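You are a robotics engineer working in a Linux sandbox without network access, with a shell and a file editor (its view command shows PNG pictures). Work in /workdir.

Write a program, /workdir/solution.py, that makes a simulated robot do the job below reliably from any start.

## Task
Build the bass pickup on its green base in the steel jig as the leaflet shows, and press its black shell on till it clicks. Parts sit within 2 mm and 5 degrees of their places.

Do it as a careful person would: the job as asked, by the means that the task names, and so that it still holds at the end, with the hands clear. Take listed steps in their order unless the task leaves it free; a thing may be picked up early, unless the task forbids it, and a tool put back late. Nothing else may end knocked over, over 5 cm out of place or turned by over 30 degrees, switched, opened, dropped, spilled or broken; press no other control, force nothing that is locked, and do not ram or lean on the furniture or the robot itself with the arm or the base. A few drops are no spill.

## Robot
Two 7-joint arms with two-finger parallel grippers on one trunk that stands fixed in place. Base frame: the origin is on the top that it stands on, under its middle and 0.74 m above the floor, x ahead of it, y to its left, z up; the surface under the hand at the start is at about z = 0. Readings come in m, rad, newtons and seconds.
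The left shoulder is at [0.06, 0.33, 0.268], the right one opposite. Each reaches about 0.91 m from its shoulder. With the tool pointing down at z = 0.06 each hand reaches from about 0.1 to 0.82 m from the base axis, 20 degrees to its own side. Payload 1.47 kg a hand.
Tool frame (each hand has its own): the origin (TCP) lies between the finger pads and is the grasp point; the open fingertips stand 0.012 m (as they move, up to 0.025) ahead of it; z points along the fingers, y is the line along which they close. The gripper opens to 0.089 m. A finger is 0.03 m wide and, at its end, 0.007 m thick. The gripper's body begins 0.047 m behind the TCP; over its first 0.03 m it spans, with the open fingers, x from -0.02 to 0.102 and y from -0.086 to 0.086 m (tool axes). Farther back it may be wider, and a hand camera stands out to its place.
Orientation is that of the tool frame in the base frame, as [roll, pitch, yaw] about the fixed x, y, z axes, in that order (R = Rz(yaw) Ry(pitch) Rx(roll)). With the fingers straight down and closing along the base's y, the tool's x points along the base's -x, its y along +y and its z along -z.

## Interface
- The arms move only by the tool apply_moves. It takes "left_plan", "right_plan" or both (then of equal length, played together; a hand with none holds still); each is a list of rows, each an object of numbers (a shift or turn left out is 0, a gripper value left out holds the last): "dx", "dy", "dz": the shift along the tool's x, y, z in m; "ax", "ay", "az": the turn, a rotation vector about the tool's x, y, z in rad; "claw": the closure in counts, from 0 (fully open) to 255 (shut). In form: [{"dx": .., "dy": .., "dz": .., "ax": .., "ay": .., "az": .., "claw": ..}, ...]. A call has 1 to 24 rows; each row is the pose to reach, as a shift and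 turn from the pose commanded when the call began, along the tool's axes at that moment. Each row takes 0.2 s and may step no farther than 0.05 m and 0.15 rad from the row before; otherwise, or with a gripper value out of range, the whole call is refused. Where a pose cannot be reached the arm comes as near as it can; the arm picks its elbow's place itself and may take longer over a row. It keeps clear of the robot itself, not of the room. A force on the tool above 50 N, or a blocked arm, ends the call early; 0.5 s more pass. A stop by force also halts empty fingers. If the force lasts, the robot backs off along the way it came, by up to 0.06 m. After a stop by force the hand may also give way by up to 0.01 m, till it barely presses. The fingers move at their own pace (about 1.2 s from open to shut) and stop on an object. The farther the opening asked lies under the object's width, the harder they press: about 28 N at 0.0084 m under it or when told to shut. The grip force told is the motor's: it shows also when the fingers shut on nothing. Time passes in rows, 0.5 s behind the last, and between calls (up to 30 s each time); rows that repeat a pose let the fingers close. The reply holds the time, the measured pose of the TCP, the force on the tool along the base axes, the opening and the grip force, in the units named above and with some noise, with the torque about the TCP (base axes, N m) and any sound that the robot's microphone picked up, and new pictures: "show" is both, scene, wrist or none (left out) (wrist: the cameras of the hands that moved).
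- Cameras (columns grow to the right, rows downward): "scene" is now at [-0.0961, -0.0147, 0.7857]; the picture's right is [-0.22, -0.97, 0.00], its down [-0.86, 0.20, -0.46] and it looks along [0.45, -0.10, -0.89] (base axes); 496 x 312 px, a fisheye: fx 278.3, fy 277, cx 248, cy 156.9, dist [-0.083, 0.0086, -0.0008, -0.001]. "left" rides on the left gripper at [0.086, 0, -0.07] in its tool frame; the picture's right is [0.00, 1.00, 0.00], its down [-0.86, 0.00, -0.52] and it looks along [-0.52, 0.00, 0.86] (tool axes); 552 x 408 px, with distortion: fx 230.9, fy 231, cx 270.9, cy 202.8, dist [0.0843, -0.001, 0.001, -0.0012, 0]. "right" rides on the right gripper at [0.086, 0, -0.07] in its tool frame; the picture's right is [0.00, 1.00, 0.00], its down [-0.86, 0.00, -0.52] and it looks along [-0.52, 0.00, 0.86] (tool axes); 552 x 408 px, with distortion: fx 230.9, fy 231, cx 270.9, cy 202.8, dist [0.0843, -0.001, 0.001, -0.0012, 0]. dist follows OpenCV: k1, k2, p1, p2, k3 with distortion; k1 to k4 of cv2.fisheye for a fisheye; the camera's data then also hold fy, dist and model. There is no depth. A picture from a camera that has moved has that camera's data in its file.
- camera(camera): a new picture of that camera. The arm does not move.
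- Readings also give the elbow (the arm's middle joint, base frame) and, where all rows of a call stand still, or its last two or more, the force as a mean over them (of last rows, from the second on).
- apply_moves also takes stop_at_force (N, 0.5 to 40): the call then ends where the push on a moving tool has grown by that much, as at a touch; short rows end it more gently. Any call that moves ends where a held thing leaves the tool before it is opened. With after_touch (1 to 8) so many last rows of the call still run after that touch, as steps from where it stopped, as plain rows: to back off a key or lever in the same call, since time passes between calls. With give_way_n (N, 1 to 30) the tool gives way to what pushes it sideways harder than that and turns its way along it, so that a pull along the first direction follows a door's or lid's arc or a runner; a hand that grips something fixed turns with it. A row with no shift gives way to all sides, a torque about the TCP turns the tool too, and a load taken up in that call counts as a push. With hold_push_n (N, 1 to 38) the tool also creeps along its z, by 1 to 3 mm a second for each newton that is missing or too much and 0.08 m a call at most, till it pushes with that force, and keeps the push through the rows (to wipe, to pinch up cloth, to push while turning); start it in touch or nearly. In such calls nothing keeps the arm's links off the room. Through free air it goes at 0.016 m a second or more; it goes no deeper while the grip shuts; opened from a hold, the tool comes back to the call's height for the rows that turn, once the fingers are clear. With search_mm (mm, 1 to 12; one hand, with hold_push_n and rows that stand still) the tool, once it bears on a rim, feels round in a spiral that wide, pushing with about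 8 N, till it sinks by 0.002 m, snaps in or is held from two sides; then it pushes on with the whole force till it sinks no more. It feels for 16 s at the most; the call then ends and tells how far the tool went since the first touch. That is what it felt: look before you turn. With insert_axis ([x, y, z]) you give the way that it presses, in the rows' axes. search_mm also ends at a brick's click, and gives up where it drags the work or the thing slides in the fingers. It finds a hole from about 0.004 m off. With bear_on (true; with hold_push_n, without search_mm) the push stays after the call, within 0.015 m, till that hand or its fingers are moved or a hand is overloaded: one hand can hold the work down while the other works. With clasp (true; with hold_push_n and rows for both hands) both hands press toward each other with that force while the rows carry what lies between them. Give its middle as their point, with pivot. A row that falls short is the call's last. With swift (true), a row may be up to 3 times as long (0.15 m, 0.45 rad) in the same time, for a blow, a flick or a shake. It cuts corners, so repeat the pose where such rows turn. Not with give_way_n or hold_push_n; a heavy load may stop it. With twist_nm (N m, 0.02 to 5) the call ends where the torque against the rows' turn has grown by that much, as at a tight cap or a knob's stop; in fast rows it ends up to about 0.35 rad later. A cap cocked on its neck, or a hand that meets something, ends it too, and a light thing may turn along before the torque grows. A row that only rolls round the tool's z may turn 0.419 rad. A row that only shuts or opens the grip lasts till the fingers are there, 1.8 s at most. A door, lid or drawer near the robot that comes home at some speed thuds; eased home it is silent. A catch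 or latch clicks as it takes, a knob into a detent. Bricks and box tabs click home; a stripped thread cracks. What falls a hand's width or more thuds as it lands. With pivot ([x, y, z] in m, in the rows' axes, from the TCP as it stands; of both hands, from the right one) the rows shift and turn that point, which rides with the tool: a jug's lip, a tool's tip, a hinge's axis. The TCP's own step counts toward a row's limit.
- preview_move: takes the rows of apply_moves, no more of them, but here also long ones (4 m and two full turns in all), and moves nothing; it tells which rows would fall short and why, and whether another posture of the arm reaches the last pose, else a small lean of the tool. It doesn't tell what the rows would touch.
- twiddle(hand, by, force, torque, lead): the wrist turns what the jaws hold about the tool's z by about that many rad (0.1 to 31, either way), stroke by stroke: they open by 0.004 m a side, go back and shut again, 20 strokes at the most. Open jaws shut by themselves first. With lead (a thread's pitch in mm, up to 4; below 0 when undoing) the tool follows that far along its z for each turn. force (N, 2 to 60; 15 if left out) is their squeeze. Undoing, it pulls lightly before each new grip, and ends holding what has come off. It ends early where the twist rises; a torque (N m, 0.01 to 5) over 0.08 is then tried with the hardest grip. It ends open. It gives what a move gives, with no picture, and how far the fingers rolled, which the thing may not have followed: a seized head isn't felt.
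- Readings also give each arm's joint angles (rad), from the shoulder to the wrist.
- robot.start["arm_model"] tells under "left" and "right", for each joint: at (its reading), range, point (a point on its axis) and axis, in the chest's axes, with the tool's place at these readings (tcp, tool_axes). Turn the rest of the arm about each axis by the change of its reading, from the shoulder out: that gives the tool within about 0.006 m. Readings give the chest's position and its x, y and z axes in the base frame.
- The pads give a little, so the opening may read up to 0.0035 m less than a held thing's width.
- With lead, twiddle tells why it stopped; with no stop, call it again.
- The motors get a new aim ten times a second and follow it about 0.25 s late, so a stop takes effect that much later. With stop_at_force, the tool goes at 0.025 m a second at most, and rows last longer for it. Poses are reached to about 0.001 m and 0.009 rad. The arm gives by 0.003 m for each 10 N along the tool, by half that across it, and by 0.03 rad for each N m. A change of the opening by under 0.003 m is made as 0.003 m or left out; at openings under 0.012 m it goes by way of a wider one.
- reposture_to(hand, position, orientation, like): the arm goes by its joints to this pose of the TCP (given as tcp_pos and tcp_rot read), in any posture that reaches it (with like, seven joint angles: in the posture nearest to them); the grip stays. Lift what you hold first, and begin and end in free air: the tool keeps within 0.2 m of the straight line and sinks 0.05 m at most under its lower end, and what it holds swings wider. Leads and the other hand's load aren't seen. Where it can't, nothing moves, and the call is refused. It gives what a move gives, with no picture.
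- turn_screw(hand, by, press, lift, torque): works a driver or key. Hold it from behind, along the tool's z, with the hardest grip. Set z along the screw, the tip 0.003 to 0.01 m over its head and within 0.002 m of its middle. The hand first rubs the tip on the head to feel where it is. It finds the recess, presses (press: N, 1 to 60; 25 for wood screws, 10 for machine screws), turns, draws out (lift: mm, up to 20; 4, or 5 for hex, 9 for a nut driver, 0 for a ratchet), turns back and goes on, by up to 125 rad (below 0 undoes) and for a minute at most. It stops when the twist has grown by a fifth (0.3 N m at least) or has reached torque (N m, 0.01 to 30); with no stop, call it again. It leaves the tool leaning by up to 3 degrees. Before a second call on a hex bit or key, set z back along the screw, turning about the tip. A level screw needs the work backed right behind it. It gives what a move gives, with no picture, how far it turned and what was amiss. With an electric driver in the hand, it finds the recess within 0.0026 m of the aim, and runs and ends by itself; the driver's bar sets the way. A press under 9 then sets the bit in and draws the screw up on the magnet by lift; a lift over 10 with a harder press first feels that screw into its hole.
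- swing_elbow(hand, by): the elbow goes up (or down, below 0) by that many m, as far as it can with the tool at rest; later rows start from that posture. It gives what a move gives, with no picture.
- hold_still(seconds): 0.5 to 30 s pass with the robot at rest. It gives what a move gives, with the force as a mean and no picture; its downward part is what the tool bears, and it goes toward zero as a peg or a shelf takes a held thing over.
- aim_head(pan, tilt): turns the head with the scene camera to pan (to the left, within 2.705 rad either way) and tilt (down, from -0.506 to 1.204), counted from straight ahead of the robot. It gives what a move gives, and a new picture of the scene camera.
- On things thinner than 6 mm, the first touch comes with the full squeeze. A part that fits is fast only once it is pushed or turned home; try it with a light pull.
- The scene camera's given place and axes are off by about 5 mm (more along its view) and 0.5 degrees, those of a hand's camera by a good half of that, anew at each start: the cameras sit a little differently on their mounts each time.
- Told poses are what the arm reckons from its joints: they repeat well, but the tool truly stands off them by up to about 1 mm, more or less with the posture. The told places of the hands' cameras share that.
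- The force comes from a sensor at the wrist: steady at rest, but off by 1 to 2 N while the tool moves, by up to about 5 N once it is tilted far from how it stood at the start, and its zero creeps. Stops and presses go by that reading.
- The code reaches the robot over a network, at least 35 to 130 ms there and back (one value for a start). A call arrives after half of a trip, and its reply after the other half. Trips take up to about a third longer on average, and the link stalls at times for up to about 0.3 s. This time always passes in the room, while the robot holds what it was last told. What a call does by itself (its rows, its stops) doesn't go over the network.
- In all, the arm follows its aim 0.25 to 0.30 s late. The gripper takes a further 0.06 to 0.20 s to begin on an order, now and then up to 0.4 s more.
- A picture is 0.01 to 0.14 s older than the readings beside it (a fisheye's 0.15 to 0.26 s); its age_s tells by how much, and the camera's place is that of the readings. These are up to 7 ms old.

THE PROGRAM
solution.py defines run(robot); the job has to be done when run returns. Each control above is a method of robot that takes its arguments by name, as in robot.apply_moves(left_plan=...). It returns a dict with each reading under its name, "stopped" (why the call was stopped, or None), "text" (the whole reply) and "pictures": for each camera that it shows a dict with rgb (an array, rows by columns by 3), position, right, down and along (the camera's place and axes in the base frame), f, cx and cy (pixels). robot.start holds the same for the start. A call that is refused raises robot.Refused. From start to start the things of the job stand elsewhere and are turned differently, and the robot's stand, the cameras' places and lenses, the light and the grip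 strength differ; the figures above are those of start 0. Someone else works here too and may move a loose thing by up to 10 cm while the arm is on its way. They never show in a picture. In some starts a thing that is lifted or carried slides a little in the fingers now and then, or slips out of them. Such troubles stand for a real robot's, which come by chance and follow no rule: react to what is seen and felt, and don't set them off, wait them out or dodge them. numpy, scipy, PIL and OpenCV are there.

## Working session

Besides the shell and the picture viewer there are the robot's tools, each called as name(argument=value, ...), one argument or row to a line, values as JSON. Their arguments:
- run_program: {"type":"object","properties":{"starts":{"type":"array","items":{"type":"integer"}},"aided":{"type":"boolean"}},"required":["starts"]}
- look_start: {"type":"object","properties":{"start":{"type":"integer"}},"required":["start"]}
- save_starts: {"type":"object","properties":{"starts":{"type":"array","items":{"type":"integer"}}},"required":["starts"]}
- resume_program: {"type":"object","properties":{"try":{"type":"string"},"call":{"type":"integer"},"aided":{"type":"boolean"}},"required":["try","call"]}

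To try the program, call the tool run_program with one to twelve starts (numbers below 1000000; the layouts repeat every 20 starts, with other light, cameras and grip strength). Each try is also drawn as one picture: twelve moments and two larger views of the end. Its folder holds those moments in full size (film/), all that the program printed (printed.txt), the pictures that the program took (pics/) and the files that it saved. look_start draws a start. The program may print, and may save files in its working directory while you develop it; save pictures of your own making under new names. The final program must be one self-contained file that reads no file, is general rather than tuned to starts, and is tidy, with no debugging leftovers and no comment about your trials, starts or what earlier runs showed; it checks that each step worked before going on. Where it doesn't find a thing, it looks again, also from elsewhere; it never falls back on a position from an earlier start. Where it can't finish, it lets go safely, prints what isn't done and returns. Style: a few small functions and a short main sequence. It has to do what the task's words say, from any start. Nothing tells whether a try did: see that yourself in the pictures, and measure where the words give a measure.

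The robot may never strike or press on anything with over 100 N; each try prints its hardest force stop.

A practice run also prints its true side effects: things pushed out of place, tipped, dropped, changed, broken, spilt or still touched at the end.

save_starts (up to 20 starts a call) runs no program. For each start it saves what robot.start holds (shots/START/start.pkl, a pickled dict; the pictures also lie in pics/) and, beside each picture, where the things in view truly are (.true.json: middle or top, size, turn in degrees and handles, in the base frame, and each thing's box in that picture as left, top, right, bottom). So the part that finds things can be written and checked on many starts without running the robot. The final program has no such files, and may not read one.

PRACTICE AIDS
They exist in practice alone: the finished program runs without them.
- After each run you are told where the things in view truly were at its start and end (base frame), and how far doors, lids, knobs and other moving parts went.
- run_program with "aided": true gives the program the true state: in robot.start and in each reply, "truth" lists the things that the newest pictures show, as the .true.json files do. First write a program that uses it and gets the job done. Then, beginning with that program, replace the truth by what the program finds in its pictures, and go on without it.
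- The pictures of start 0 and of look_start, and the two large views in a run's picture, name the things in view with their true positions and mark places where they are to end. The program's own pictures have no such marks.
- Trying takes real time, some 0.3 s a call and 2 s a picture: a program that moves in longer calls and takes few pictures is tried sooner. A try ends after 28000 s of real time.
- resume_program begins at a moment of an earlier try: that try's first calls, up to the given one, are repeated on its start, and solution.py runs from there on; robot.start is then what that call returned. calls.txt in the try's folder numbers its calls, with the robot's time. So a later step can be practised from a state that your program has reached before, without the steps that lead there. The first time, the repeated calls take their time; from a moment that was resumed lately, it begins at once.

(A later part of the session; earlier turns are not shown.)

```bash
cd /workdir; wc -l src/*.py; cat mk.sh; cat src/00_head.py src/10_arm.py src/20_hand.py
```

```text
   78 src/00_head.py
  100 src/10_arm.py
  212 src/20_hand.py
  146 src/30_view.py
   57 src/35_chart.py
  120 src/40_parts.py
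  163 src/50_bench.py
   74 src/60_grip.py
  131 src/65_pick.py
   80 src/68_watch.py
  194 src/70_build.py
 1355 total
#!/bin/bash
# mk.sh [extra dev files] -> development build;  mk.sh final -> clean build
cd /workdir
if [ "$1" = final ]; then cat src/*.py | grep -v '^ *note(' > solution.py; else cat src/*.py "$@" dev/log.py > solution.py; fi
python -m py_compile solution.py && wc -l solution.py
"""Build the bass pickup in its jig: keeper bars, ferrite bar, coils, pole pieces, shell."""
import collections
import contextlib
import copy
import functools
import heapq
import itertools

import cv2
import numpy as np
from scipy.spatial.transform import Rotation

MM = 0.001
UP = np.array([0.0, 0.0, 1.0])


class Trouble(Exception):
    """A step did not work out."""


class Slip(Exception):
    """The fingers have lost what they held."""


class DeadEnd(Exception):
    """The job cannot be finished."""


def turn(vector):
    return Rotation.from_rotvec(vector).as_matrix()


def unit(vectors):
    return vectors / (np.linalg.norm(vectors, axis=-1, keepdims=True) + 1e-12)


def wrapped(angle):
    return (angle + np.pi) % (2 * np.pi) - np.pi


def frame(position, yaw=0.0, axes=None):
    pose = np.eye(4)
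    pose[:3, :3] = turn(yaw * UP) if axes is None else axes
    pose[:3, 3] = position
    return pose


def downward(position, yaw, lean=0.0):
    """Tool pose with the fingers down and the camera's side toward yaw."""
    return frame(position, axes=turn(yaw * UP) @ turn([np.pi, 0, 0]) @ turn([0, lean, 0]))


def shifted(pose, shift):
    return frame(pose[:3, 3] + shift, axes=pose[:3, :3])


def carry(pose, points):
    return np.asarray(points) @ pose[:3, :3].T + pose[:3, 3]


def heading(pose):
    return np.arctan2(pose[1, 0], pose[0, 0])


def tilt(pose):
    return np.arccos(min(pose[2, 2], 1))


def step_between(a, b):
    """Shift and turn from pose a to pose b, in a's axes."""
    step = np.linalg.inv(a) @ b
    return np.r_[step[:3, 3], Rotation.from_matrix(step[:3, :3]).as_rotvec()]


def stepped(pose, step):
    return pose @ frame(step[:3], axes=turn(step[3:]))


# ---------------------------------------------------------------- arms

# Balls round the upright right arm: the joint that carries each, its place from the shoulder, its radius.
ARM_BALLS = np.array([
    [0, 0, 0, -.21, .055], [0, 0, 0, -.14, .05], [0, 0, 0, -.07, .05], [1, 0, 0, 0, .055],
    [2, 0, .078, 0, .052], [2, 0, .07, .09, .05], [2, 0, .005, .11, .052], [2, 0, 0, .18, .048],
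    [3, .02, 0, .24, .05], [3, .052, -.01, .293, .055], [4, .052, -.068, .293, .05],
    [4, .015, -.066, .335, .048], [4, -.025, -.058, .385, .05], [4, -.025, 0, .40, .05],
    [5, -.025, 0, .48, .045], [5, -.025, -.02, .55, .045], [5, -.025, -.05, .63, .04],
    [6, -.025, 0, .635, .042], [6, -.095, 0, .635, .042], [6, -.101, 0, .70, .042]])
# Balls round the shut hand, in the tool frame; the first column spreads them with the opening.
HAND_BALLS = np.array([
    [0, 0, 0, -.135, .042], [0, 0, .018, -.085, .032], [0, 0, -.018, -.085, .032],
    [0, .086, 0, -.077, .024], [0, .06, 0, -.115, .018],
    [.4, 0, .028, -.042, .022], [-.4, 0, -.028, -.042, .022],
    [.5, 0, .01, -.012, .015], [-.5, 0, -.01, -.012, .015]])
# Points under the camera and on the hand's back, in the tool frame.
BODY = np.array([(.07, 0, -.05), (.1, 0, -.05), *((-.02, y, z) for y in (-.06, -.03, 0, .03, .06) for z in (-.05, -.075)),
                 *((-.04, y, z) for y in (-.025, 0, .025) for z in (-.1, -.13, -.16))])
FINGER = np.array([[0, 0], [7.5, 0], [11, 25], [15, 45], [17, 62], [0, 62]]) * MM  # its section: out from the pad, up from the tip
FULL_OPENING = 0.089


def tip_reach(opening):
    """How far the fingertips stand ahead of the TCP at this opening."""
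    return -0.0297 + np.sqrt(0.055 ** 2 - (opening / 2 - 0.009) ** 2)


def finger_points(opening):
    """Points on both fingers, in the tool frame."""
    x, out, up = (g.ravel() for g in np.meshgrid(np.linspace(-15, 15, 7) * MM, [0, 1], np.arange(5) * 9 * MM))
    points = np.c_[x, opening / 2 + out * np.interp(up, FINGER[1:5, 1], FINGER[1:5, 0]), tip_reach(opening) - up]
    return np.r_[points, points * [1, -1, 1]]


class Chain:
    """Kinematics of one arm, for many postures at once."""

    def __init__(self, start, side):
        model, chest = start["arm_model"][side], np.array(start["chest position"])
        self.limits = np.array(model["range"])
        self.points, self.axes = np.array(model["point"]) + chest, np.array(model["axis"])
        upright = self.links(-np.array([model["at"]]))[0]
        self.tool = upright[7] @ frame(model["tcp"] + chest, axes=np.array(model["tool_axes"]).T)
        self.points = np.array([carry(t, p) for t, p in zip(upright, self.points)])
        self.axes = np.array([t[:3, :3] @ a for t, a in zip(upright, self.axes)])
        self.shoulder = self.points[0]
        self.arm_balls = ARM_BALLS[:, 1:4] * [1, 1 if side == "right" else -1, 1] + self.shoulder

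    def links(self, q):
        links = [np.tile(np.eye(4), (len(q), 1, 1))]
        for point, axis, angles in zip(self.points, self.axes, q.T):
            joint = links[0].copy()
            joint[:, :3, :3] = turn(angles[:, None] * axis)
            joint[:, :3, 3] = point - joint[:, :3, :3] @ point
            links.append(links[-1] @ joint)
        return np.stack(links, 1)

    def tools(self, q):
        return self.links(q)[:, 7] @ self.tool

    def solve(self, q, goals, rounds=25):
        """The postures next to q that reach the goals, and whether they do."""
        for _ in range(rounds):
            links = self.links(q)
            tool = links[:, 7] @ self.tool
            twist = Rotation.from_matrix(goals[..., :3, :3] @ tool[:, :3, :3].mT).as_rotvec()
            miss = np.c_[goals[..., :3, 3] - tool[:, :3, 3], twist * 0.3]
            axes = np.einsum("njab,jb->nja", links[:, :7, :3, :3], self.axes)
            points = np.einsum("njab,jb->nja", links[:, :7, :3, :3], self.points) + links[:, :7, :3, 3]
            rates = np.concatenate([np.cross(axes, tool[:, None, :3, 3] - points), axes * 0.3], 2)
            change = (rates @ np.linalg.solve(rates.mT @ rates + 1e-5 * np.eye(6), miss[..., None]))[..., 0]
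            q = q + change / np.maximum(1, 2.5 * np.abs(change).max(1, keepdims=True))
        return q, np.abs(miss).max(1) < 0.5 * MM

    def postures(self, goal):
        """Postures with the elbow up that reach the goal, swung to either side."""
        sense, way = self.axes[0, 2], goal[:3, 3] - self.shoulder
        swing, lean = (g.ravel() for g in np.meshgrid(np.linspace(-2.4, 2.4, 13), [-0.6, -0.2, 0.2, 0.6]))
        bearing = np.arctan2(way[1], way[0])
        seeds = np.tile([0, 0, 0, 2.2, 0, 0.8, 0.0], (len(swing), 1))
        seeds[:, 0], seeds[:, 1], seeds[:, 2] = sense * (bearing - swing), lean, sense * swing
        seeds[:, 6] = sense * wrapped(bearing - heading(goal))
        q, reached = self.solve(seeds, goal)
        middle = self.limits.mean(1)
        q = middle + wrapped(q - middle)
        return q[reached & (self.slack(q) > 0.06)]

    def slack(self, q):
        return np.minimum(q - self.limits[:, 0], self.limits[:, 1] - q).min(-1)

    def balls(self, q, opening):
        links = self.links(q)
        owners = links[:, ARM_BALLS[:, 0].astype(int)]
        arm = np.einsum("nsab,sb->nsa", owners[..., :3, :3], self.arm_balls) + owners[..., :3, 3]
        tool = links[:, 7] @ self.tool
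        hand = (HAND_BALLS[:, 1:4] + np.outer(HAND_BALLS[:, 0], [0, opening, 0])) @ tool[:, :3, :3].mT
        return np.concatenate([arm, hand + tool[:, None, :3, 3]], 1), np.r_[ARM_BALLS[:, 4], HAND_BALLS[:, 4]]


class Room:
    """What the arms must keep off: the head's post, the side wall and the leaflets."""

    POST = np.array([[0, 0, .02, .055], [.055, .012, .097, .02], [.055, -.012, .097, .02], [.025, 0, .097, .032],
                     *([-.012, 0, z, .028] for z in np.arange(.06, .7, .03))])

    def __init__(self, wall, leaflets):
        self.wall, self.leaflets = wall, leaflets

    def distance(self, points):
        gaps = [points[..., 1] - self.wall, ball_gap(points, self.POST[:, :3], self.POST[:, 3])]
        for foot in self.leaflets:
            depth, side, height = np.moveaxis(carry(np.linalg.inv(foot), points), -1, 0)
            outside = np.stack([0.454 * height - 0.891 * depth, np.abs(side) - 0.21, height - 0.265])
            gaps.append(np.linalg.norm(np.maximum(outside, 0), axis=0) + np.minimum(outside.max(0), 0))
        return np.min(gaps, 0)


def ball_gap(points, centres, radii):
    return (np.linalg.norm(points[..., None, :] - centres, axis=-1) - radii).min(-1)


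CLEAR = 0.05  # what is carried at this height passes over everything on the table
DETOURS = np.array([[-.08, 0, 0], [.08, 0, 0], [0, 0, .08], [.16, 0, .04], [-.12, 0, .1]])


class Hand:
    """One arm with its gripper and camera."""

    def __init__(self, robot, side):
        self.robot, self.side, self.chain = robot, side, Chain(robot.start, side)
        self.room = self.other = self.jig = self.load = None
        self.sense, self.clicked = 1 if side == "right" else -1, False
        self.mount, self.bias = np.zeros(6), np.zeros(3)
        self.read(robot.start)
        self.aim = self.pose

    def read(self, reply):
        side = self.side
        axes = Rotation.from_euler("xyz", reply[side + "_tcp_rot"]).as_matrix()
        self.pose = frame(reply[side + "_tcp_pos"] + self.bias, axes=axes)
        self.joints = np.array(reply[side + "_joint angles"])
        self.opening, self.force = reply[side + "_width"], np.array(reply[side + "_ft_force"])
        self.reply, self.clicked = reply, self.clicked or "heard: snap" in reply["text"]

    def look(self):
        """A picture from this hand. Its camera's told pose is finer than the tool's, so it is kept."""
        view = View(self.robot.camera(camera=self.side)["pictures"][self.side], self.mount, self.opening)
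        pose = view.told @ np.linalg.inv(CAMERA)
        drift = 0.3 * (pose[:3, 3] - self.pose[:3, 3])
        self.pose, self.bias, self.aim = pose, self.bias + drift, shifted(self.aim, drift)
        return view

    def clearance(self, q, opening):
        """The least gap between this arm and anything tall, for each posture."""
        centres, radii = self.chain.balls(q, opening)
        others, other_radii = self.other.chain.balls(self.other.joints[None], self.other.opening)
        gaps = np.minimum(self.room.distance(centres), ball_gap(centres, others[0], other_radii) - 0.01)
        wrist = len(ARM_BALLS) - 4
        gaps[:, wrist:] = np.minimum(gaps[:, wrist:], ball_gap(centres[:, wrist:], centres[:, None, :7], radii[:7]))
        gaps[:, wrist:wrist + 4] = np.minimum(gaps[:, wrist:wrist + 4], centres[:, wrist:wrist + 4, 2] - 0.025)
        return (gaps - radii)[:, 4:].min(1)

    def options(self, goal, opening, below=None):
        """Postures for the goal, the best first, with their costs; below is a pose to go on to."""
        q = self.chain.postures(goal)
        if not len(q):
            return q, np.zeros(0), np.zeros(0)
        gap, slack = self.clearance(q, opening), self.chain.slack(q)
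        if below is not None:
            lower, reached = self.chain.solve(q, below, 6)
            gap = np.where(reached, np.minimum(gap, self.clearance(lower, opening)), -1)
            slack = np.minimum(slack, self.chain.slack(lower))
        cost = (100 * np.maximum(0.04 - gap, 0) + 8 * np.maximum(0.25 - slack, 0) + np.abs(q[:, 4])
                + 0.1 * np.abs(q[:, 2]) + 0.15 * np.abs(q - self.joints)[:, :3].max(1))
        order = [i for i in np.argsort(cost) if slack[i] > 0.04 and gap[i] > -0.005]
        return q[order], cost[order], gap[order]

    def route(self, goal, posture, via):
        """Postures along straight lines through via to the goal."""
        corners = np.array([self.pose[:3, 3], *via, goal[:3, 3]])
        along = np.r_[0, np.cumsum(np.linalg.norm(np.diff(corners, axis=0), axis=1) + 1e-6)]
        share = np.linspace(0, 1, 25)
        q = self.joints + np.outer(share, posture - self.joints)
        poses = self.chain.tools(q)
        poses[:, :3, 3] = np.transpose([np.interp(share * along[-1], along, c) for c in corners.T])
        q, reached = self.chain.solve(q, poses, 6)
        return q if reached.all() and self.chain.slack(q).min() > 0.02 else None

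    def legs(self, route):
        """The fewest stops on a route between which the joints can go straight, and the gap kept."""
        points, tools, gap = self.extremes(), self.chain.tools(route), self.clearance(route, self.opening).min()
        floor = min(carry(tool, points)[:, 2].min() for tool in tools[[0, -1]]) - 0.005
        for count in (1, 2, 3, 4, 6, 12):
            stops = np.arange(0, len(route), (len(route) - 1) // count)
            q = np.transpose([np.interp(np.arange(len(route)), stops, joint) for joint in route[stops].T])
            swept, kept = self.chain.tools(q), self.clearance(q, self.opening).min()
            high = (swept[:, 2, :3] @ points.T + swept[:, 2, 3:]).min() > floor
            if high and np.abs(swept - tools)[:, :3, 3].max() < 0.08 and kept > gap - 0.01:
                break
        return route[stops[1:]], kept if high else -1

    def ways(self, goal, below):
        """Stops on ways to the goal: first those that keep well clear of the room, then the tight ones."""
        postures, _, gaps = self.options(goal, self.opening, below)
        here = self.clearance(self.joints[None], self.opening)[0]
        middle, tight = (self.pose[:3, 3] + goal[:3, 3]) / 2, []
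        for via in [[], *([middle + way] for way in DETOURS)]:
            for posture, end in list(zip(postures, gaps))[:16:2]:
                route = self.route(goal, posture, via)
                if route is not None:
                    stops, gap = self.legs(route)
                    if gap > min(0.02, here - 0.003, end - 0.003):
                        yield stops
                    elif gap > min(0.003, here - 0.003):
                        tight.append((gap, stops))
        yield from (stops for _, stops in sorted(tight, key=lambda way: -way[0]))

    def travel(self, goal, below=None):
        """Go through free air to the goal, in a posture from which the pose below is in reach too."""
        for attempt in range(8):
            stops = next(itertools.islice(self.ways(goal, below), attempt, None), None)
            if stops is None:
                break
            if all(self.reposture(posture, pose) for posture, pose in zip(stops, [*self.chain.tools(stops)[:-1], goal])):
                return
        raise Trouble(f"the {self.side} hand has no free way to {goal[:3, 3].round(3)}")

    def reposture(self, posture, pose):
        try:
            self.read(self.robot.reposture_to(
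                hand=self.side, position=(pose[:3, 3] - self.bias).tolist(), like=posture.tolist(),
                orientation=Rotation.from_matrix(pose[:3, :3]).as_euler("xyz").tolist()))
        except self.robot.Refused:
            return False
        return not self.arrive(pose)

    def arrive(self, goal):
        """Take note of where a move ended and that the load is still there; tells if it ended early."""
        stopped = self.reply["stopped"] or ""
        self.aim = self.pose if stopped else goal
        if self.load and (self.opening < 5 * MM or "left the tool" in stopped):
            note("  opening", self.opening * 1000, self.pose, stopped[:40])
            lost, self.load = self.load, None
            raise Slip(f"the {lost.kind.name} is not in the fingers")
        return bool(stopped)

    def peer(self, spot, height, yaws=np.arange(12) * np.pi / 6, lean=0.0):
        """A picture of a spot on the table, from as nearly over it as the camera can get."""
        plans = []
        for slant in (0.3, 0.55, 0.8):
            for yaw in yaws:
                tool = downward([0, 0, 0], yaw, lean)
                eye = carry(frame([*spot[:2], height], yaw), [(slant - 0.6 * lean) * height, 0, 0])
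                goal = shifted(tool, eye - carry(tool, CAMERA[:3, 3]))
                costs = self.options(goal, FULL_OPENING)[1]
                if len(costs):
                    plans.append((costs[0] + 3 * slant + 0.1 * abs(wrapped(yaw - heading(self.pose))), goal))
            if plans and min(cost for cost, _ in plans) < 3 * slant + 1:
                break
        for _, goal in sorted(plans, key=lambda plan: plan[0])[:4]:
            with contextlib.suppress(Trouble):
                self.travel(goal)
                self.grip(FULL_OPENING)
                return [self.look()]
        return []

    def move(self, goal, pace=0.02, opening=None, rest=0, **manner):
        """Go straight to a near pose, pace metres a row; tells if the move was stopped."""
        step = step_between(self.aim, goal)
        count = int(min(24 - rest, 1 + max(np.linalg.norm(step[:3]) / pace, np.linalg.norm(step[3:]) / 0.12)))
        shares = [*np.linspace(0, 1, count + 1)[1:], *[1] * rest]
        rows = [dict(zip(("dx", "dy", "dz", "ax", "ay", "az"), (step * share).tolist())) for share in shares]
        if opening is not None:
            rows = [dict(row, claw=255 * (1 - opening / FULL_OPENING)) for row in rows]
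        self.read(self.robot.apply_moves(**{self.side + "_plan": rows}, **manner))
        return self.arrive(goal)

    def grip(self, opening):
        if abs(opening - self.opening) > 2 * MM:
            self.move(self.aim, opening=opening)

    def rise(self, height=CLEAR):
        """Go straight up till the fingertips and the load are at least this high."""
        climb = height - carry(self.pose, self.extremes())[:, 2].min()
        if climb > MM:
            self.move(shifted(self.aim, climb * UP), pace=0.01)

    def extremes(self):
        return np.r_[finger_points(self.opening), BODY, self.load.corners() if self.load else BODY]

    def release(self, play):
        self.load = None
        self.grip(min(self.opening + play, FULL_OPENING))
        self.rise()

    def touch(self, spot, yaw, opening=0.0, force=4):
        """Lower the fingertips on a spot till they push with this force; gives how far above it they do."""
        pose = downward(spot + tip_reach(opening) * UP, yaw)
        self.travel(shifted(pose, (CLEAR - spot[2]) * UP), pose)
        self.move(self.aim, opening=opening, rest=1 + int(abs(opening - self.opening) / 0.015))
        self.move(shifted(pose, -(3 + 0.35 * force) * MM * UP), pace=2 * MM, stop_at_force=force)
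        return (self.pose - pose)[2, 3]

    def wiggle(self, size):
        """Rub to and fro under a light push, so that a part under the fingertips finds its seat."""
        path = [(0, 0), (1, 0), (0, 0), (-1, 0), (0, 0), (0, 0.6), (0, 0), (0, -0.6), (0, 0)]
        rows = [dict(dx=size * x, dy=size * y) for x, y in path for _ in range(2)]
        self.read(self.robot.apply_moves(**{self.side + "_plan": rows}, hold_push_n=5))
        self.aim = self.pose
```

```bash
cd /workdir; cat src/30_view.py src/35_chart.py src/40_parts.py
```

```text
# ---------------------------------------------------------------- pictures

LIGHT, GREEN, WARM = range(3)
FAINT = np.array([0.06, 0.025, 0.025], np.float32)  # changes of these tones that barely make an edge
PLAIN = np.array([0.08, 0.08, 0.045])  # and those that make a plain one
CAMERA = frame([0.086, 0, -0.07], axes=turn([0, -0.5435, 0]) @ turn(np.pi / 2 * UP))


class View:
    """A picture and its camera; mount is the correction to the camera's told pose."""

    def __init__(self, picture, mount=np.zeros(6), opening=None):
        self.rgb, self.lens = picture["rgb"], picture
        self.told = frame(picture["position"], axes=np.transpose([picture[k] for k in ("right", "down", "along")]))
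        self.camera = stepped(self.told, mount)
        red, green, blue = np.moveaxis(cv2.GaussianBlur(self.rgb.astype(np.float32), (0, 0), 0.7), -1, 0)
        total = red + green + blue + 30
        self.tones = np.dstack([np.log(total), 3 * (2 * green - red - blue) / total, 3 * (red - blue) / total])
        for side in () if opening is None else (-1, 1):
            corners = [[x, side * (opening / 2 + y), tip_reach(opening) - z] for y, z in FINGER for x in (-.015, .015)]
            self.hide(carry(self.told @ np.linalg.inv(CAMERA), corners))

    def hide(self, corners):
        """Leave out the part of the picture that a body with these corners covers."""
        mask = np.zeros(self.rgb.shape[:2], np.uint8)
        cv2.fillConvexPoly(mask, cv2.convexHull(self.project(corners).round().astype(np.int32)), 1)
        self.tones[mask > 0] = np.nan

    def pixels(self, points):
        """Where points, given in the camera's axes, fall in the picture; far outside if unseen."""
        x, y, z = np.moveaxis(points, -1, 0)
        k = self.lens["dist"]
        if self.lens["model"] == "fisheye":
            radius = np.hypot(x, y) + 1e-9
            angle = np.arctan2(radius, z)
            scale = angle * np.polyval([*k[3::-1], 1], angle ** 2) / radius
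            u, v = x * scale, y * scale
        else:
            x, y = x / np.maximum(z, 1e-3), y / np.maximum(z, 1e-3)
            r2 = np.minimum(x * x + y * y, 4)
            scale = np.polyval([k[4], k[1], k[0], 1], r2)
            u = x * scale + 2 * k[2] * x * y + k[3] * (r2 + 2 * x * x)
            v = y * scale + 2 * k[3] * x * y + k[2] * (r2 + 2 * y * y)
        return np.stack([self.lens["f"] * u + self.lens["cx"], self.lens["fy"] * v + self.lens["cy"]], -1)

    def project(self, points):
        return self.pixels(carry(np.linalg.inv(self.camera), points))

    def sample(self, pixels):
        """The tones at these pixels; not a number where the picture doesn't tell."""
        pixels = np.clip(np.nan_to_num(pixels, nan=-9), -9, 9999).astype(np.float32)
        return cv2.remap(self.tones, pixels[..., 0], pixels[..., 1], cv2.INTER_CUBIC, borderValue=[np.nan] * 3)


class Outline:
    """Points on a thing's edges, given in mm. Across each edge, outward, a tone rises (sign 1) or
    falls (-1). An edge lies at one height where it is turned from the eye, at another where it faces it."""

    def __init__(self):
        self.rows = np.zeros((0, 13))

    def add(self, points, along, across, heights, tone, sign, radius=0):
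        columns = [(points, 2), (heights, 2), (radius, 1), (along, 3), (across, 3), (tone, 1), (sign, 1)]
        rows = np.hstack([np.broadcast_to(value, (len(points), width)) for value, width in columns])
        self.rows = np.r_[self.rows, rows * ([MM] * 5 + [1] * 8)]
        return self

    def box(self, centre, half, *looks, sides=range(4), pitch=3):
        for side in sides:
            across, along = turn(side * np.pi / 2 * UP).T[:2]
            length = half[1 - side % 2] - 1.5
            spots = np.linspace(-length, length, int(2 * length / pitch) + 2)
            self.add(centre + across[:2] * half + np.outer(spots, along[:2]), along, across, *looks)
        return self

    def ring(self, centre, radius, *looks, count=24, arc=(0, 2 * np.pi)):
        angles = np.interp(np.arange(count) + 0.5, [0, count], arc)
        outward = np.c_[np.cos(angles), np.sin(angles), 0 * angles]
        return self.add(centre + radius * outward[:, :2], np.cross(UP, outward), outward, *looks)

    def rod(self, a, b, radius, tone, sign, count=8):
        spots = np.linspace(a, b, count)
        for side in (radius, -radius):
            self.add(spots[:, :2], unit(spots[1] - spots[0]), 0, spots[:, 2:], tone, sign, side)
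        return self

    def join(self, other, place=(0, 0, 0)):
        self.rows = np.r_[self.rows, other.rows + np.r_[place, place[2], np.zeros(9)]]
        return self

    def seen_from(self, eye):
        """The edges' points, and the ways along and across them."""
        radius, along, across = self.rows[:, 4:5], self.rows[:, 5:8], self.rows[:, 8:11]
        toward = eye - np.nan_to_num(self.rows[:, :3])
        facing = np.sum(toward * across, 1) > 0
        points = np.c_[self.rows[:, :2], np.where(facing, self.rows[:, 3], self.rows[:, 2])]
        side = unit(np.cross(along, toward))
        return points + radius * side, along, across + np.sign(radius) * side


def find_edges(view, outline, pose, reach):
    """For an outline at a pose in the camera's axes: its points, where their edges are seen within
    reach pixels, the picture's direction across each, and how far each can be trusted."""
    points, along, across = outline.seen_from(np.linalg.inv(pose)[:3, 3])
    at, ahead, beside = (view.pixels(carry(pose, points + 0.2 * MM * way)) for way in (0, along, across))
    normal = (ahead - at) @ [[0, 1], [-1, 0]]
    normal = unit(normal) * np.sign(np.sum(normal * (beside - at), 1, keepdims=True))
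    offsets = np.arange(-reach - 1, reach + 1.01, 0.25)
    index, tone, sign = np.arange(len(at)), outline.rows[:, 11].astype(int), outline.rows[:, 12:]
    profile = view.sample(at[:, None] + offsets[:, None] * normal[:, None])[index, :, tone]
    seen = ~np.isnan(profile).any(1)
    slope = (sign * (profile[:, 6:] - profile[:, :-6]))[seen]
    peak = 1 + np.argmax(slope[:, 1:-1] * np.exp(-0.5 * (offsets[4:-4] / reach) ** 2), 1)
    near = np.take_along_axis(slope, np.clip(peak[:, None] + np.arange(-3, 4), 0, slope.shape[1] - 1), 1)
    curve, tilt, strength = np.linalg.pinv(np.vander(np.arange(-3, 4) * 0.25, 3)) @ near.T
    nudge = -tilt / (2 * np.minimum(curve, -1e-9))
    edges = at[seen] + (offsets[peak + 3] + np.clip(nudge, -1, 1))[:, None] * normal[seen]
    return points[seen], edges, normal[seen], np.clip(strength / PLAIN[tone[seen]] - 0.3, 0, 1) * (np.abs(nudge) < 0.8)


def fit(outline, views, pose, spread, mount_spread=np.zeros(6), reaches=(5, 3, 2, 1.5)):
    """Move an outline from a pose, by about spread, till it lies on its edges in all views.
    Gives the new pose, the share of its edges met there, and the shift of the camera that helps."""
    spread, numbers = np.r_[spread, mount_spread], np.zeros(12)

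    def poses(trial):
        step = trial * spread
        return [np.linalg.inv(stepped(view.camera, step[6:])) @ stepped(pose, step[:6]) for view in views]

    def misses(trial):
        return np.concatenate([np.sum((view.pixels(carry(at, points)) - edges) * normal, 1)
                               for view, at, (points, edges, normal, _) in zip(views, poses(trial), found)])

    for reach in reaches:
        found = [find_edges(view, outline, at, reach) for view, at in zip(views, poses(numbers))]
        trust = np.concatenate([edges[3] for edges in found])
        miss, change = misses(numbers), np.zeros(12)
        rates = np.transpose([misses(numbers + 0.01 * way) - miss for way in np.eye(12)]) / 0.01
        for scale in reach * np.array([1, 0.6, 0.4, 0.3, 0.25]):
            weight = trust / (1 + ((miss + rates @ change) / scale) ** 2) ** 2
            change = -np.linalg.solve(rates.T * weight @ rates + np.eye(12), rates.T @ (weight * miss) + numbers)
        numbers = numbers + change
    met = trust @ (np.abs(miss + rates @ change) < 0.8) / max(len(trust), len(outline.rows) / 4)
    return stepped(pose, numbers[:6] * spread[:6]), met, numbers[6:] * spread[6:]


class Chart:
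    """Several views laid over one grid on the table, to search it for outlines."""

    WAYS = 16

    def __init__(self, views, low, high, cell=1.5 * MM):
        self.views, self.low, self.cell = views, np.array(low), cell
        self.grid = np.stack(np.meshgrid(*(np.arange(a, b, cell) for a, b in zip(low, high)), indexing="ij"), -1)

    def slopes(self, view, z, tone):
        """How a tone changes from cell to cell at height z, and how well the view shows each cell."""
        pixels = view.project(np.dstack([self.grid, np.full(self.grid.shape[:2], z)])).astype(np.float32)
        (ux, vx), (uy, vy) = (np.moveaxis(change, -1, 0) for change in np.gradient(pixels, axis=(0, 1)))
        slopes = np.array(np.gradient(cv2.GaussianBlur(view.sample(pixels)[..., tone], (3, 3), 0.6))) / FAINT[tone]
        strength = np.hypot(*slopes)
        weight = np.where(np.isnan(strength), 0, np.minimum(np.abs(ux * vy - uy * vx), 3) ** 2)
        return np.nan_to_num(slopes / np.sqrt(strength ** 2 + 1)), weight

    def edges(self, tone, far, near):
        """For each of the ways across the table: how clearly the views show the tone rising along it."""
        total, weights = np.zeros((2, self.WAYS, *self.grid.shape[:2]), np.float32)
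        ways = turn(np.outer(np.arange(self.WAYS), 2 * np.pi / self.WAYS * UP))[:, :2, 0].astype(np.float32)
        for view, z in itertools.product(self.views, {far, near} - {None}):
            slopes, weight = self.slopes(view, z, tone)
            toward = (view.camera[:2, 3] - self.grid).astype(np.float32)
            for way, across in enumerate(ways):
                share = weight if far == near else weight * ((toward @ across > 0) == (z == near))
                rise = across[0] * slopes[0] + across[1] * slopes[1]
                total[way] += rise * np.abs(rise) * share
                weights[way] += share
        return total / (weights + 0.1)

    def scores(self, outline, z, yaw, edges):
        """For each cell: how well the outline fits with its origin there."""
        rows, axes = outline.rows[outline.rows[:, 4] == 0], turn(yaw * UP)[:2, :2]
        shifts = np.round(rows[:, :2] @ axes.T / self.cell).astype(int)
        ways = np.round((np.arctan2(rows[:, 9], rows[:, 8]) + yaw) / (2 * np.pi) * self.WAYS).astype(int) % self.WAYS
        total = np.zeros(self.grid.shape[:2], np.float32)
        for row, shift, way in zip(rows, shifts, ways):
            far, near = (None if np.isnan(height) else round(z + height, 4) for height in row[2:4])
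            to, of = (tuple(slice(max(0, s), max(0, n + min(0, s))) for s, n in zip(step, total.shape)) for step in (-shift, shift))
            (np.add if row[12] > 0 else np.subtract)(total[to], edges(int(row[11]), far, near)[way][of], out=total[to])
        return total / len(rows)

    def search(self, outline, z, yaws):
        """The places where the outline fits better than nearby, the best first: score and pose."""
        best, turned = np.zeros((2, *self.grid.shape[:2]), np.float32)
        edges = functools.cache(self.edges)
        for yaw in yaws:
            scores = self.scores(outline, z, yaw, edges)
            turned[scores > best] = yaw
            best = np.maximum(best, scores)
        peaks = (best == cv2.dilate(best, np.ones((7, 7)))) & (best > 0.1)
        order = np.argsort(-best[peaks])[:40]
        return [(score, frame([*place, z], yaw)) for score, place, yaw in zip(best[peaks][order], self.grid[peaks][order], turned[peaks][order])]


# ---------------------------------------------------------------- the parts

NONE = np.nan


def base_outline(bare=True):
    base = Outline().box((0, 0), (46.7, 26.15), 14.1, GREEN, -1, pitch=2.5)
    if bare:
        for y, half in ((-12.05, (34.1, 5.4)), (0, (29.1, 6.3)), (12.05, (34.1, 5.4))):
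            base.box((0, y), half, (16.9, NONE), LIGHT, 1, pitch=6)
    return base


def pins_outline(*sides):
    pins = Outline()
    for x, y in itertools.product((-38.5, 38.5), sides):
        pins.rod((x, y, 21), (x, y, 29), 1.36, WARM, -1)
    return pins


def jig_outline():
    plate = Outline().box((0, 0), (74.4, 44.3), (11.8, NONE), WARM, 1, pitch=5)
    return plate.join(base_outline()).join(pins_outline(-12, 12))


def leaflet_outline():
    """The leaning card's lower edge and the black drawings of its lower row, by side and height."""
    leaflet = Outline().box((1, 0), (1, 210), 2, WARM, 1, sides=[2], pitch=16)
    shell = np.array([(40, 62), (33, 83), (13, 92), (-48, 70), (-46, 57), (-24, 38)])
    for corners in (shell + (52, 2), shell - (50, 0), np.array([(-110, 37), (-110, 83), (-202, 83), (-202, 37)])):
        for a, b in zip(corners, np.roll(corners, -1, 0)):
            side, height = np.linspace(a, b, 3 + int(np.hypot(*(b - a)) / 8))[1:-1].T
            along = unit(np.array([1.4 * (b - a)[1], (b - a)[0], 0]))
            leaflet.add(np.c_[0.51 * height, side], along, np.cross(UP, along), height[:, None].round(-1), LIGHT, 1)
    return leaflet


def bar_outline(length, width, heights, tone):
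    bar = Outline().box((0, 0), (length / 2, width / 2), heights, tone, 1, sides=[1, 3], pitch=2.5)
    return bar.box((0, 0), (length / 2, width / 2), heights, tone, 1, sides=[0, 2], pitch=0.6)


def coil_outline():
    coil = Outline()
    for x in (-28.5, -9.5, 9.5, 28.5):
        coil.ring((x, 0), 4.86, 12, LIGHT, 1)
    for x in (-38.5, 38.5):
        coil.ring((x, 0), 1.67, 12, LIGHT, 1, count=10)
    return coil


def pole_outline():
    return Outline().ring((0, 0), 4.6, 16.5, WARM, 1)


def lying_pole_outline():
    pole = Outline().box((0, 0), (8.25, 4.75), 4.75, WARM, 1, sides=[1, 3], pitch=1.5)
    return pole.box((0, 0), (8.25, 4.75), 8.8, WARM, 1, sides=[0, 2], pitch=1)


def shell_outline():
    return Outline().box((0, 0), (46, 26), (22, 0), LIGHT, 1)


class Kind:
    """A sort of thing: its size and corner radius in mm, how it looks where it lies and how well that must fit,
    how deep the fingers take it, how it looks over the base, and what stands on it (middle and size of each box)."""

    def __init__(self, name, size, corner, outline=None, least=1, depth=0, over_base=None, raised=()):
        self.name, self.outline, self.least, self.over_base = name, outline, least, over_base or outline
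        self.size, self.corner, self.depth = np.array(size) * MM, corner * MM, depth * MM
        self.boxes = np.array([(0, 0, *size), *raised]) * MM
        self.small = max(size) < 20


JIG = Kind("jig", (149, 89, 12), 0, jig_outline(), 0.3,
           raised=[(0, 0, 101, 61, 14.5), (0, 0, 88, 44, 17.5), *((x, y, 6, 6, 34) for x in (-38.5, 38.5) for y in (-12, 12))])
BOARD = Kind("board", (90, 170, 8), 0, Outline().box((0, 0), (45, 85), (8, 0), WARM, -1, pitch=6), 0.6,
             raised=[(-18, 0, 10, 162, 14), (18, 0, 10, 162, 14)])
STAND = Kind("stand", (140, 72, 11), 0, Outline().box((0, 0), (70, 36), (11, 0), GREEN, 1, pitch=6), 0.6)
TRAY = Kind("tray", (220, 95, 28), 0, Outline().box((0, 0), (105, 42.5), (28, 0), GREEN, 1, pitch=6), 0.55)
OBSTACLE = Kind("obstacle", (30, 30, 15), 0)
KEEPER = Kind("keeper bar", (66, 9, 7), 0, bar_outline(66, 9, 7, WARM), 0.6, 4, bar_outline(66, 9, (7, 0), GREEN))
FERRITE = Kind("ferrite bar", (56, 11, 7), 0, bar_outline(56, 11, (7, 0), WARM), 0.6, 3, bar_outline(56, 11, (7, 0), GREEN))
COIL = Kind("coil", (87, 23, 12), 11.5, coil_outline(), 0.55, 6)
POLE = Kind("pole piece", (9.5, 9.5, 16.5), 4.75, pole_outline(), 0.45, 7)
LYING_POLE = Kind("lying pole piece", (16.5, 9.5, 9.5), 0, lying_pole_outline(), 0.45, 11)
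SHELL = Kind("shell", (92, 52, 22), 0, shell_outline(), 0.6, 13)
ON_END = frame([LYING_POLE.size[0] / 2, 0, LYING_POLE.size[2] / 2], axes=turn([0, -np.pi / 2, 0]))


class Thing:
    """A thing in the room; its pose is that of the middle of its foot."""

    def __init__(self, kind, pose, score=1.0):
        self.kind, self.pose, self.score = kind, pose, score

    def distance(self, points, level=False):
        """How far points lie outside the thing, or with level, outside its footprint."""
        boxes, corner = self.kind.boxes[:1 if level else None], self.kind.corner
        middles = np.c_[boxes[:, :2], boxes[:, 4] / 2]
        beyond = np.abs(carry(np.linalg.inv(self.pose), points)[..., None, :] - middles) - boxes[:, 2:] / 2
        beside = np.linalg.norm(np.maximum(beyond[..., :2] + corner, 0), axis=-1) - corner
        return (beside if level else np.maximum(beside, beyond[..., 2])).min(-1)

    def middle(self):
        return carry(self.pose, UP * self.kind.size[2] / 2)

    def corners(self, margin=0.0):
        signs = np.array(list(itertools.product((-1, 1), repeat=3)))
        return carry(self.pose, signs * (self.kind.size / 2 + margin) + UP * self.kind.size[2] / 2)

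    def matches(self, other):
        return other.kind is self.kind and np.linalg.norm((other.pose - self.pose)[:2, 3]) < 0.012

    def overlaps(self, other):
        spine = np.outer(np.linspace(-1, 1, 9), [max(self.kind.size[0] - self.kind.size[1], 0) / 2, 0, 0])
        return other.distance(carry(self.pose, spine), level=True).min() < 4 * MM
```

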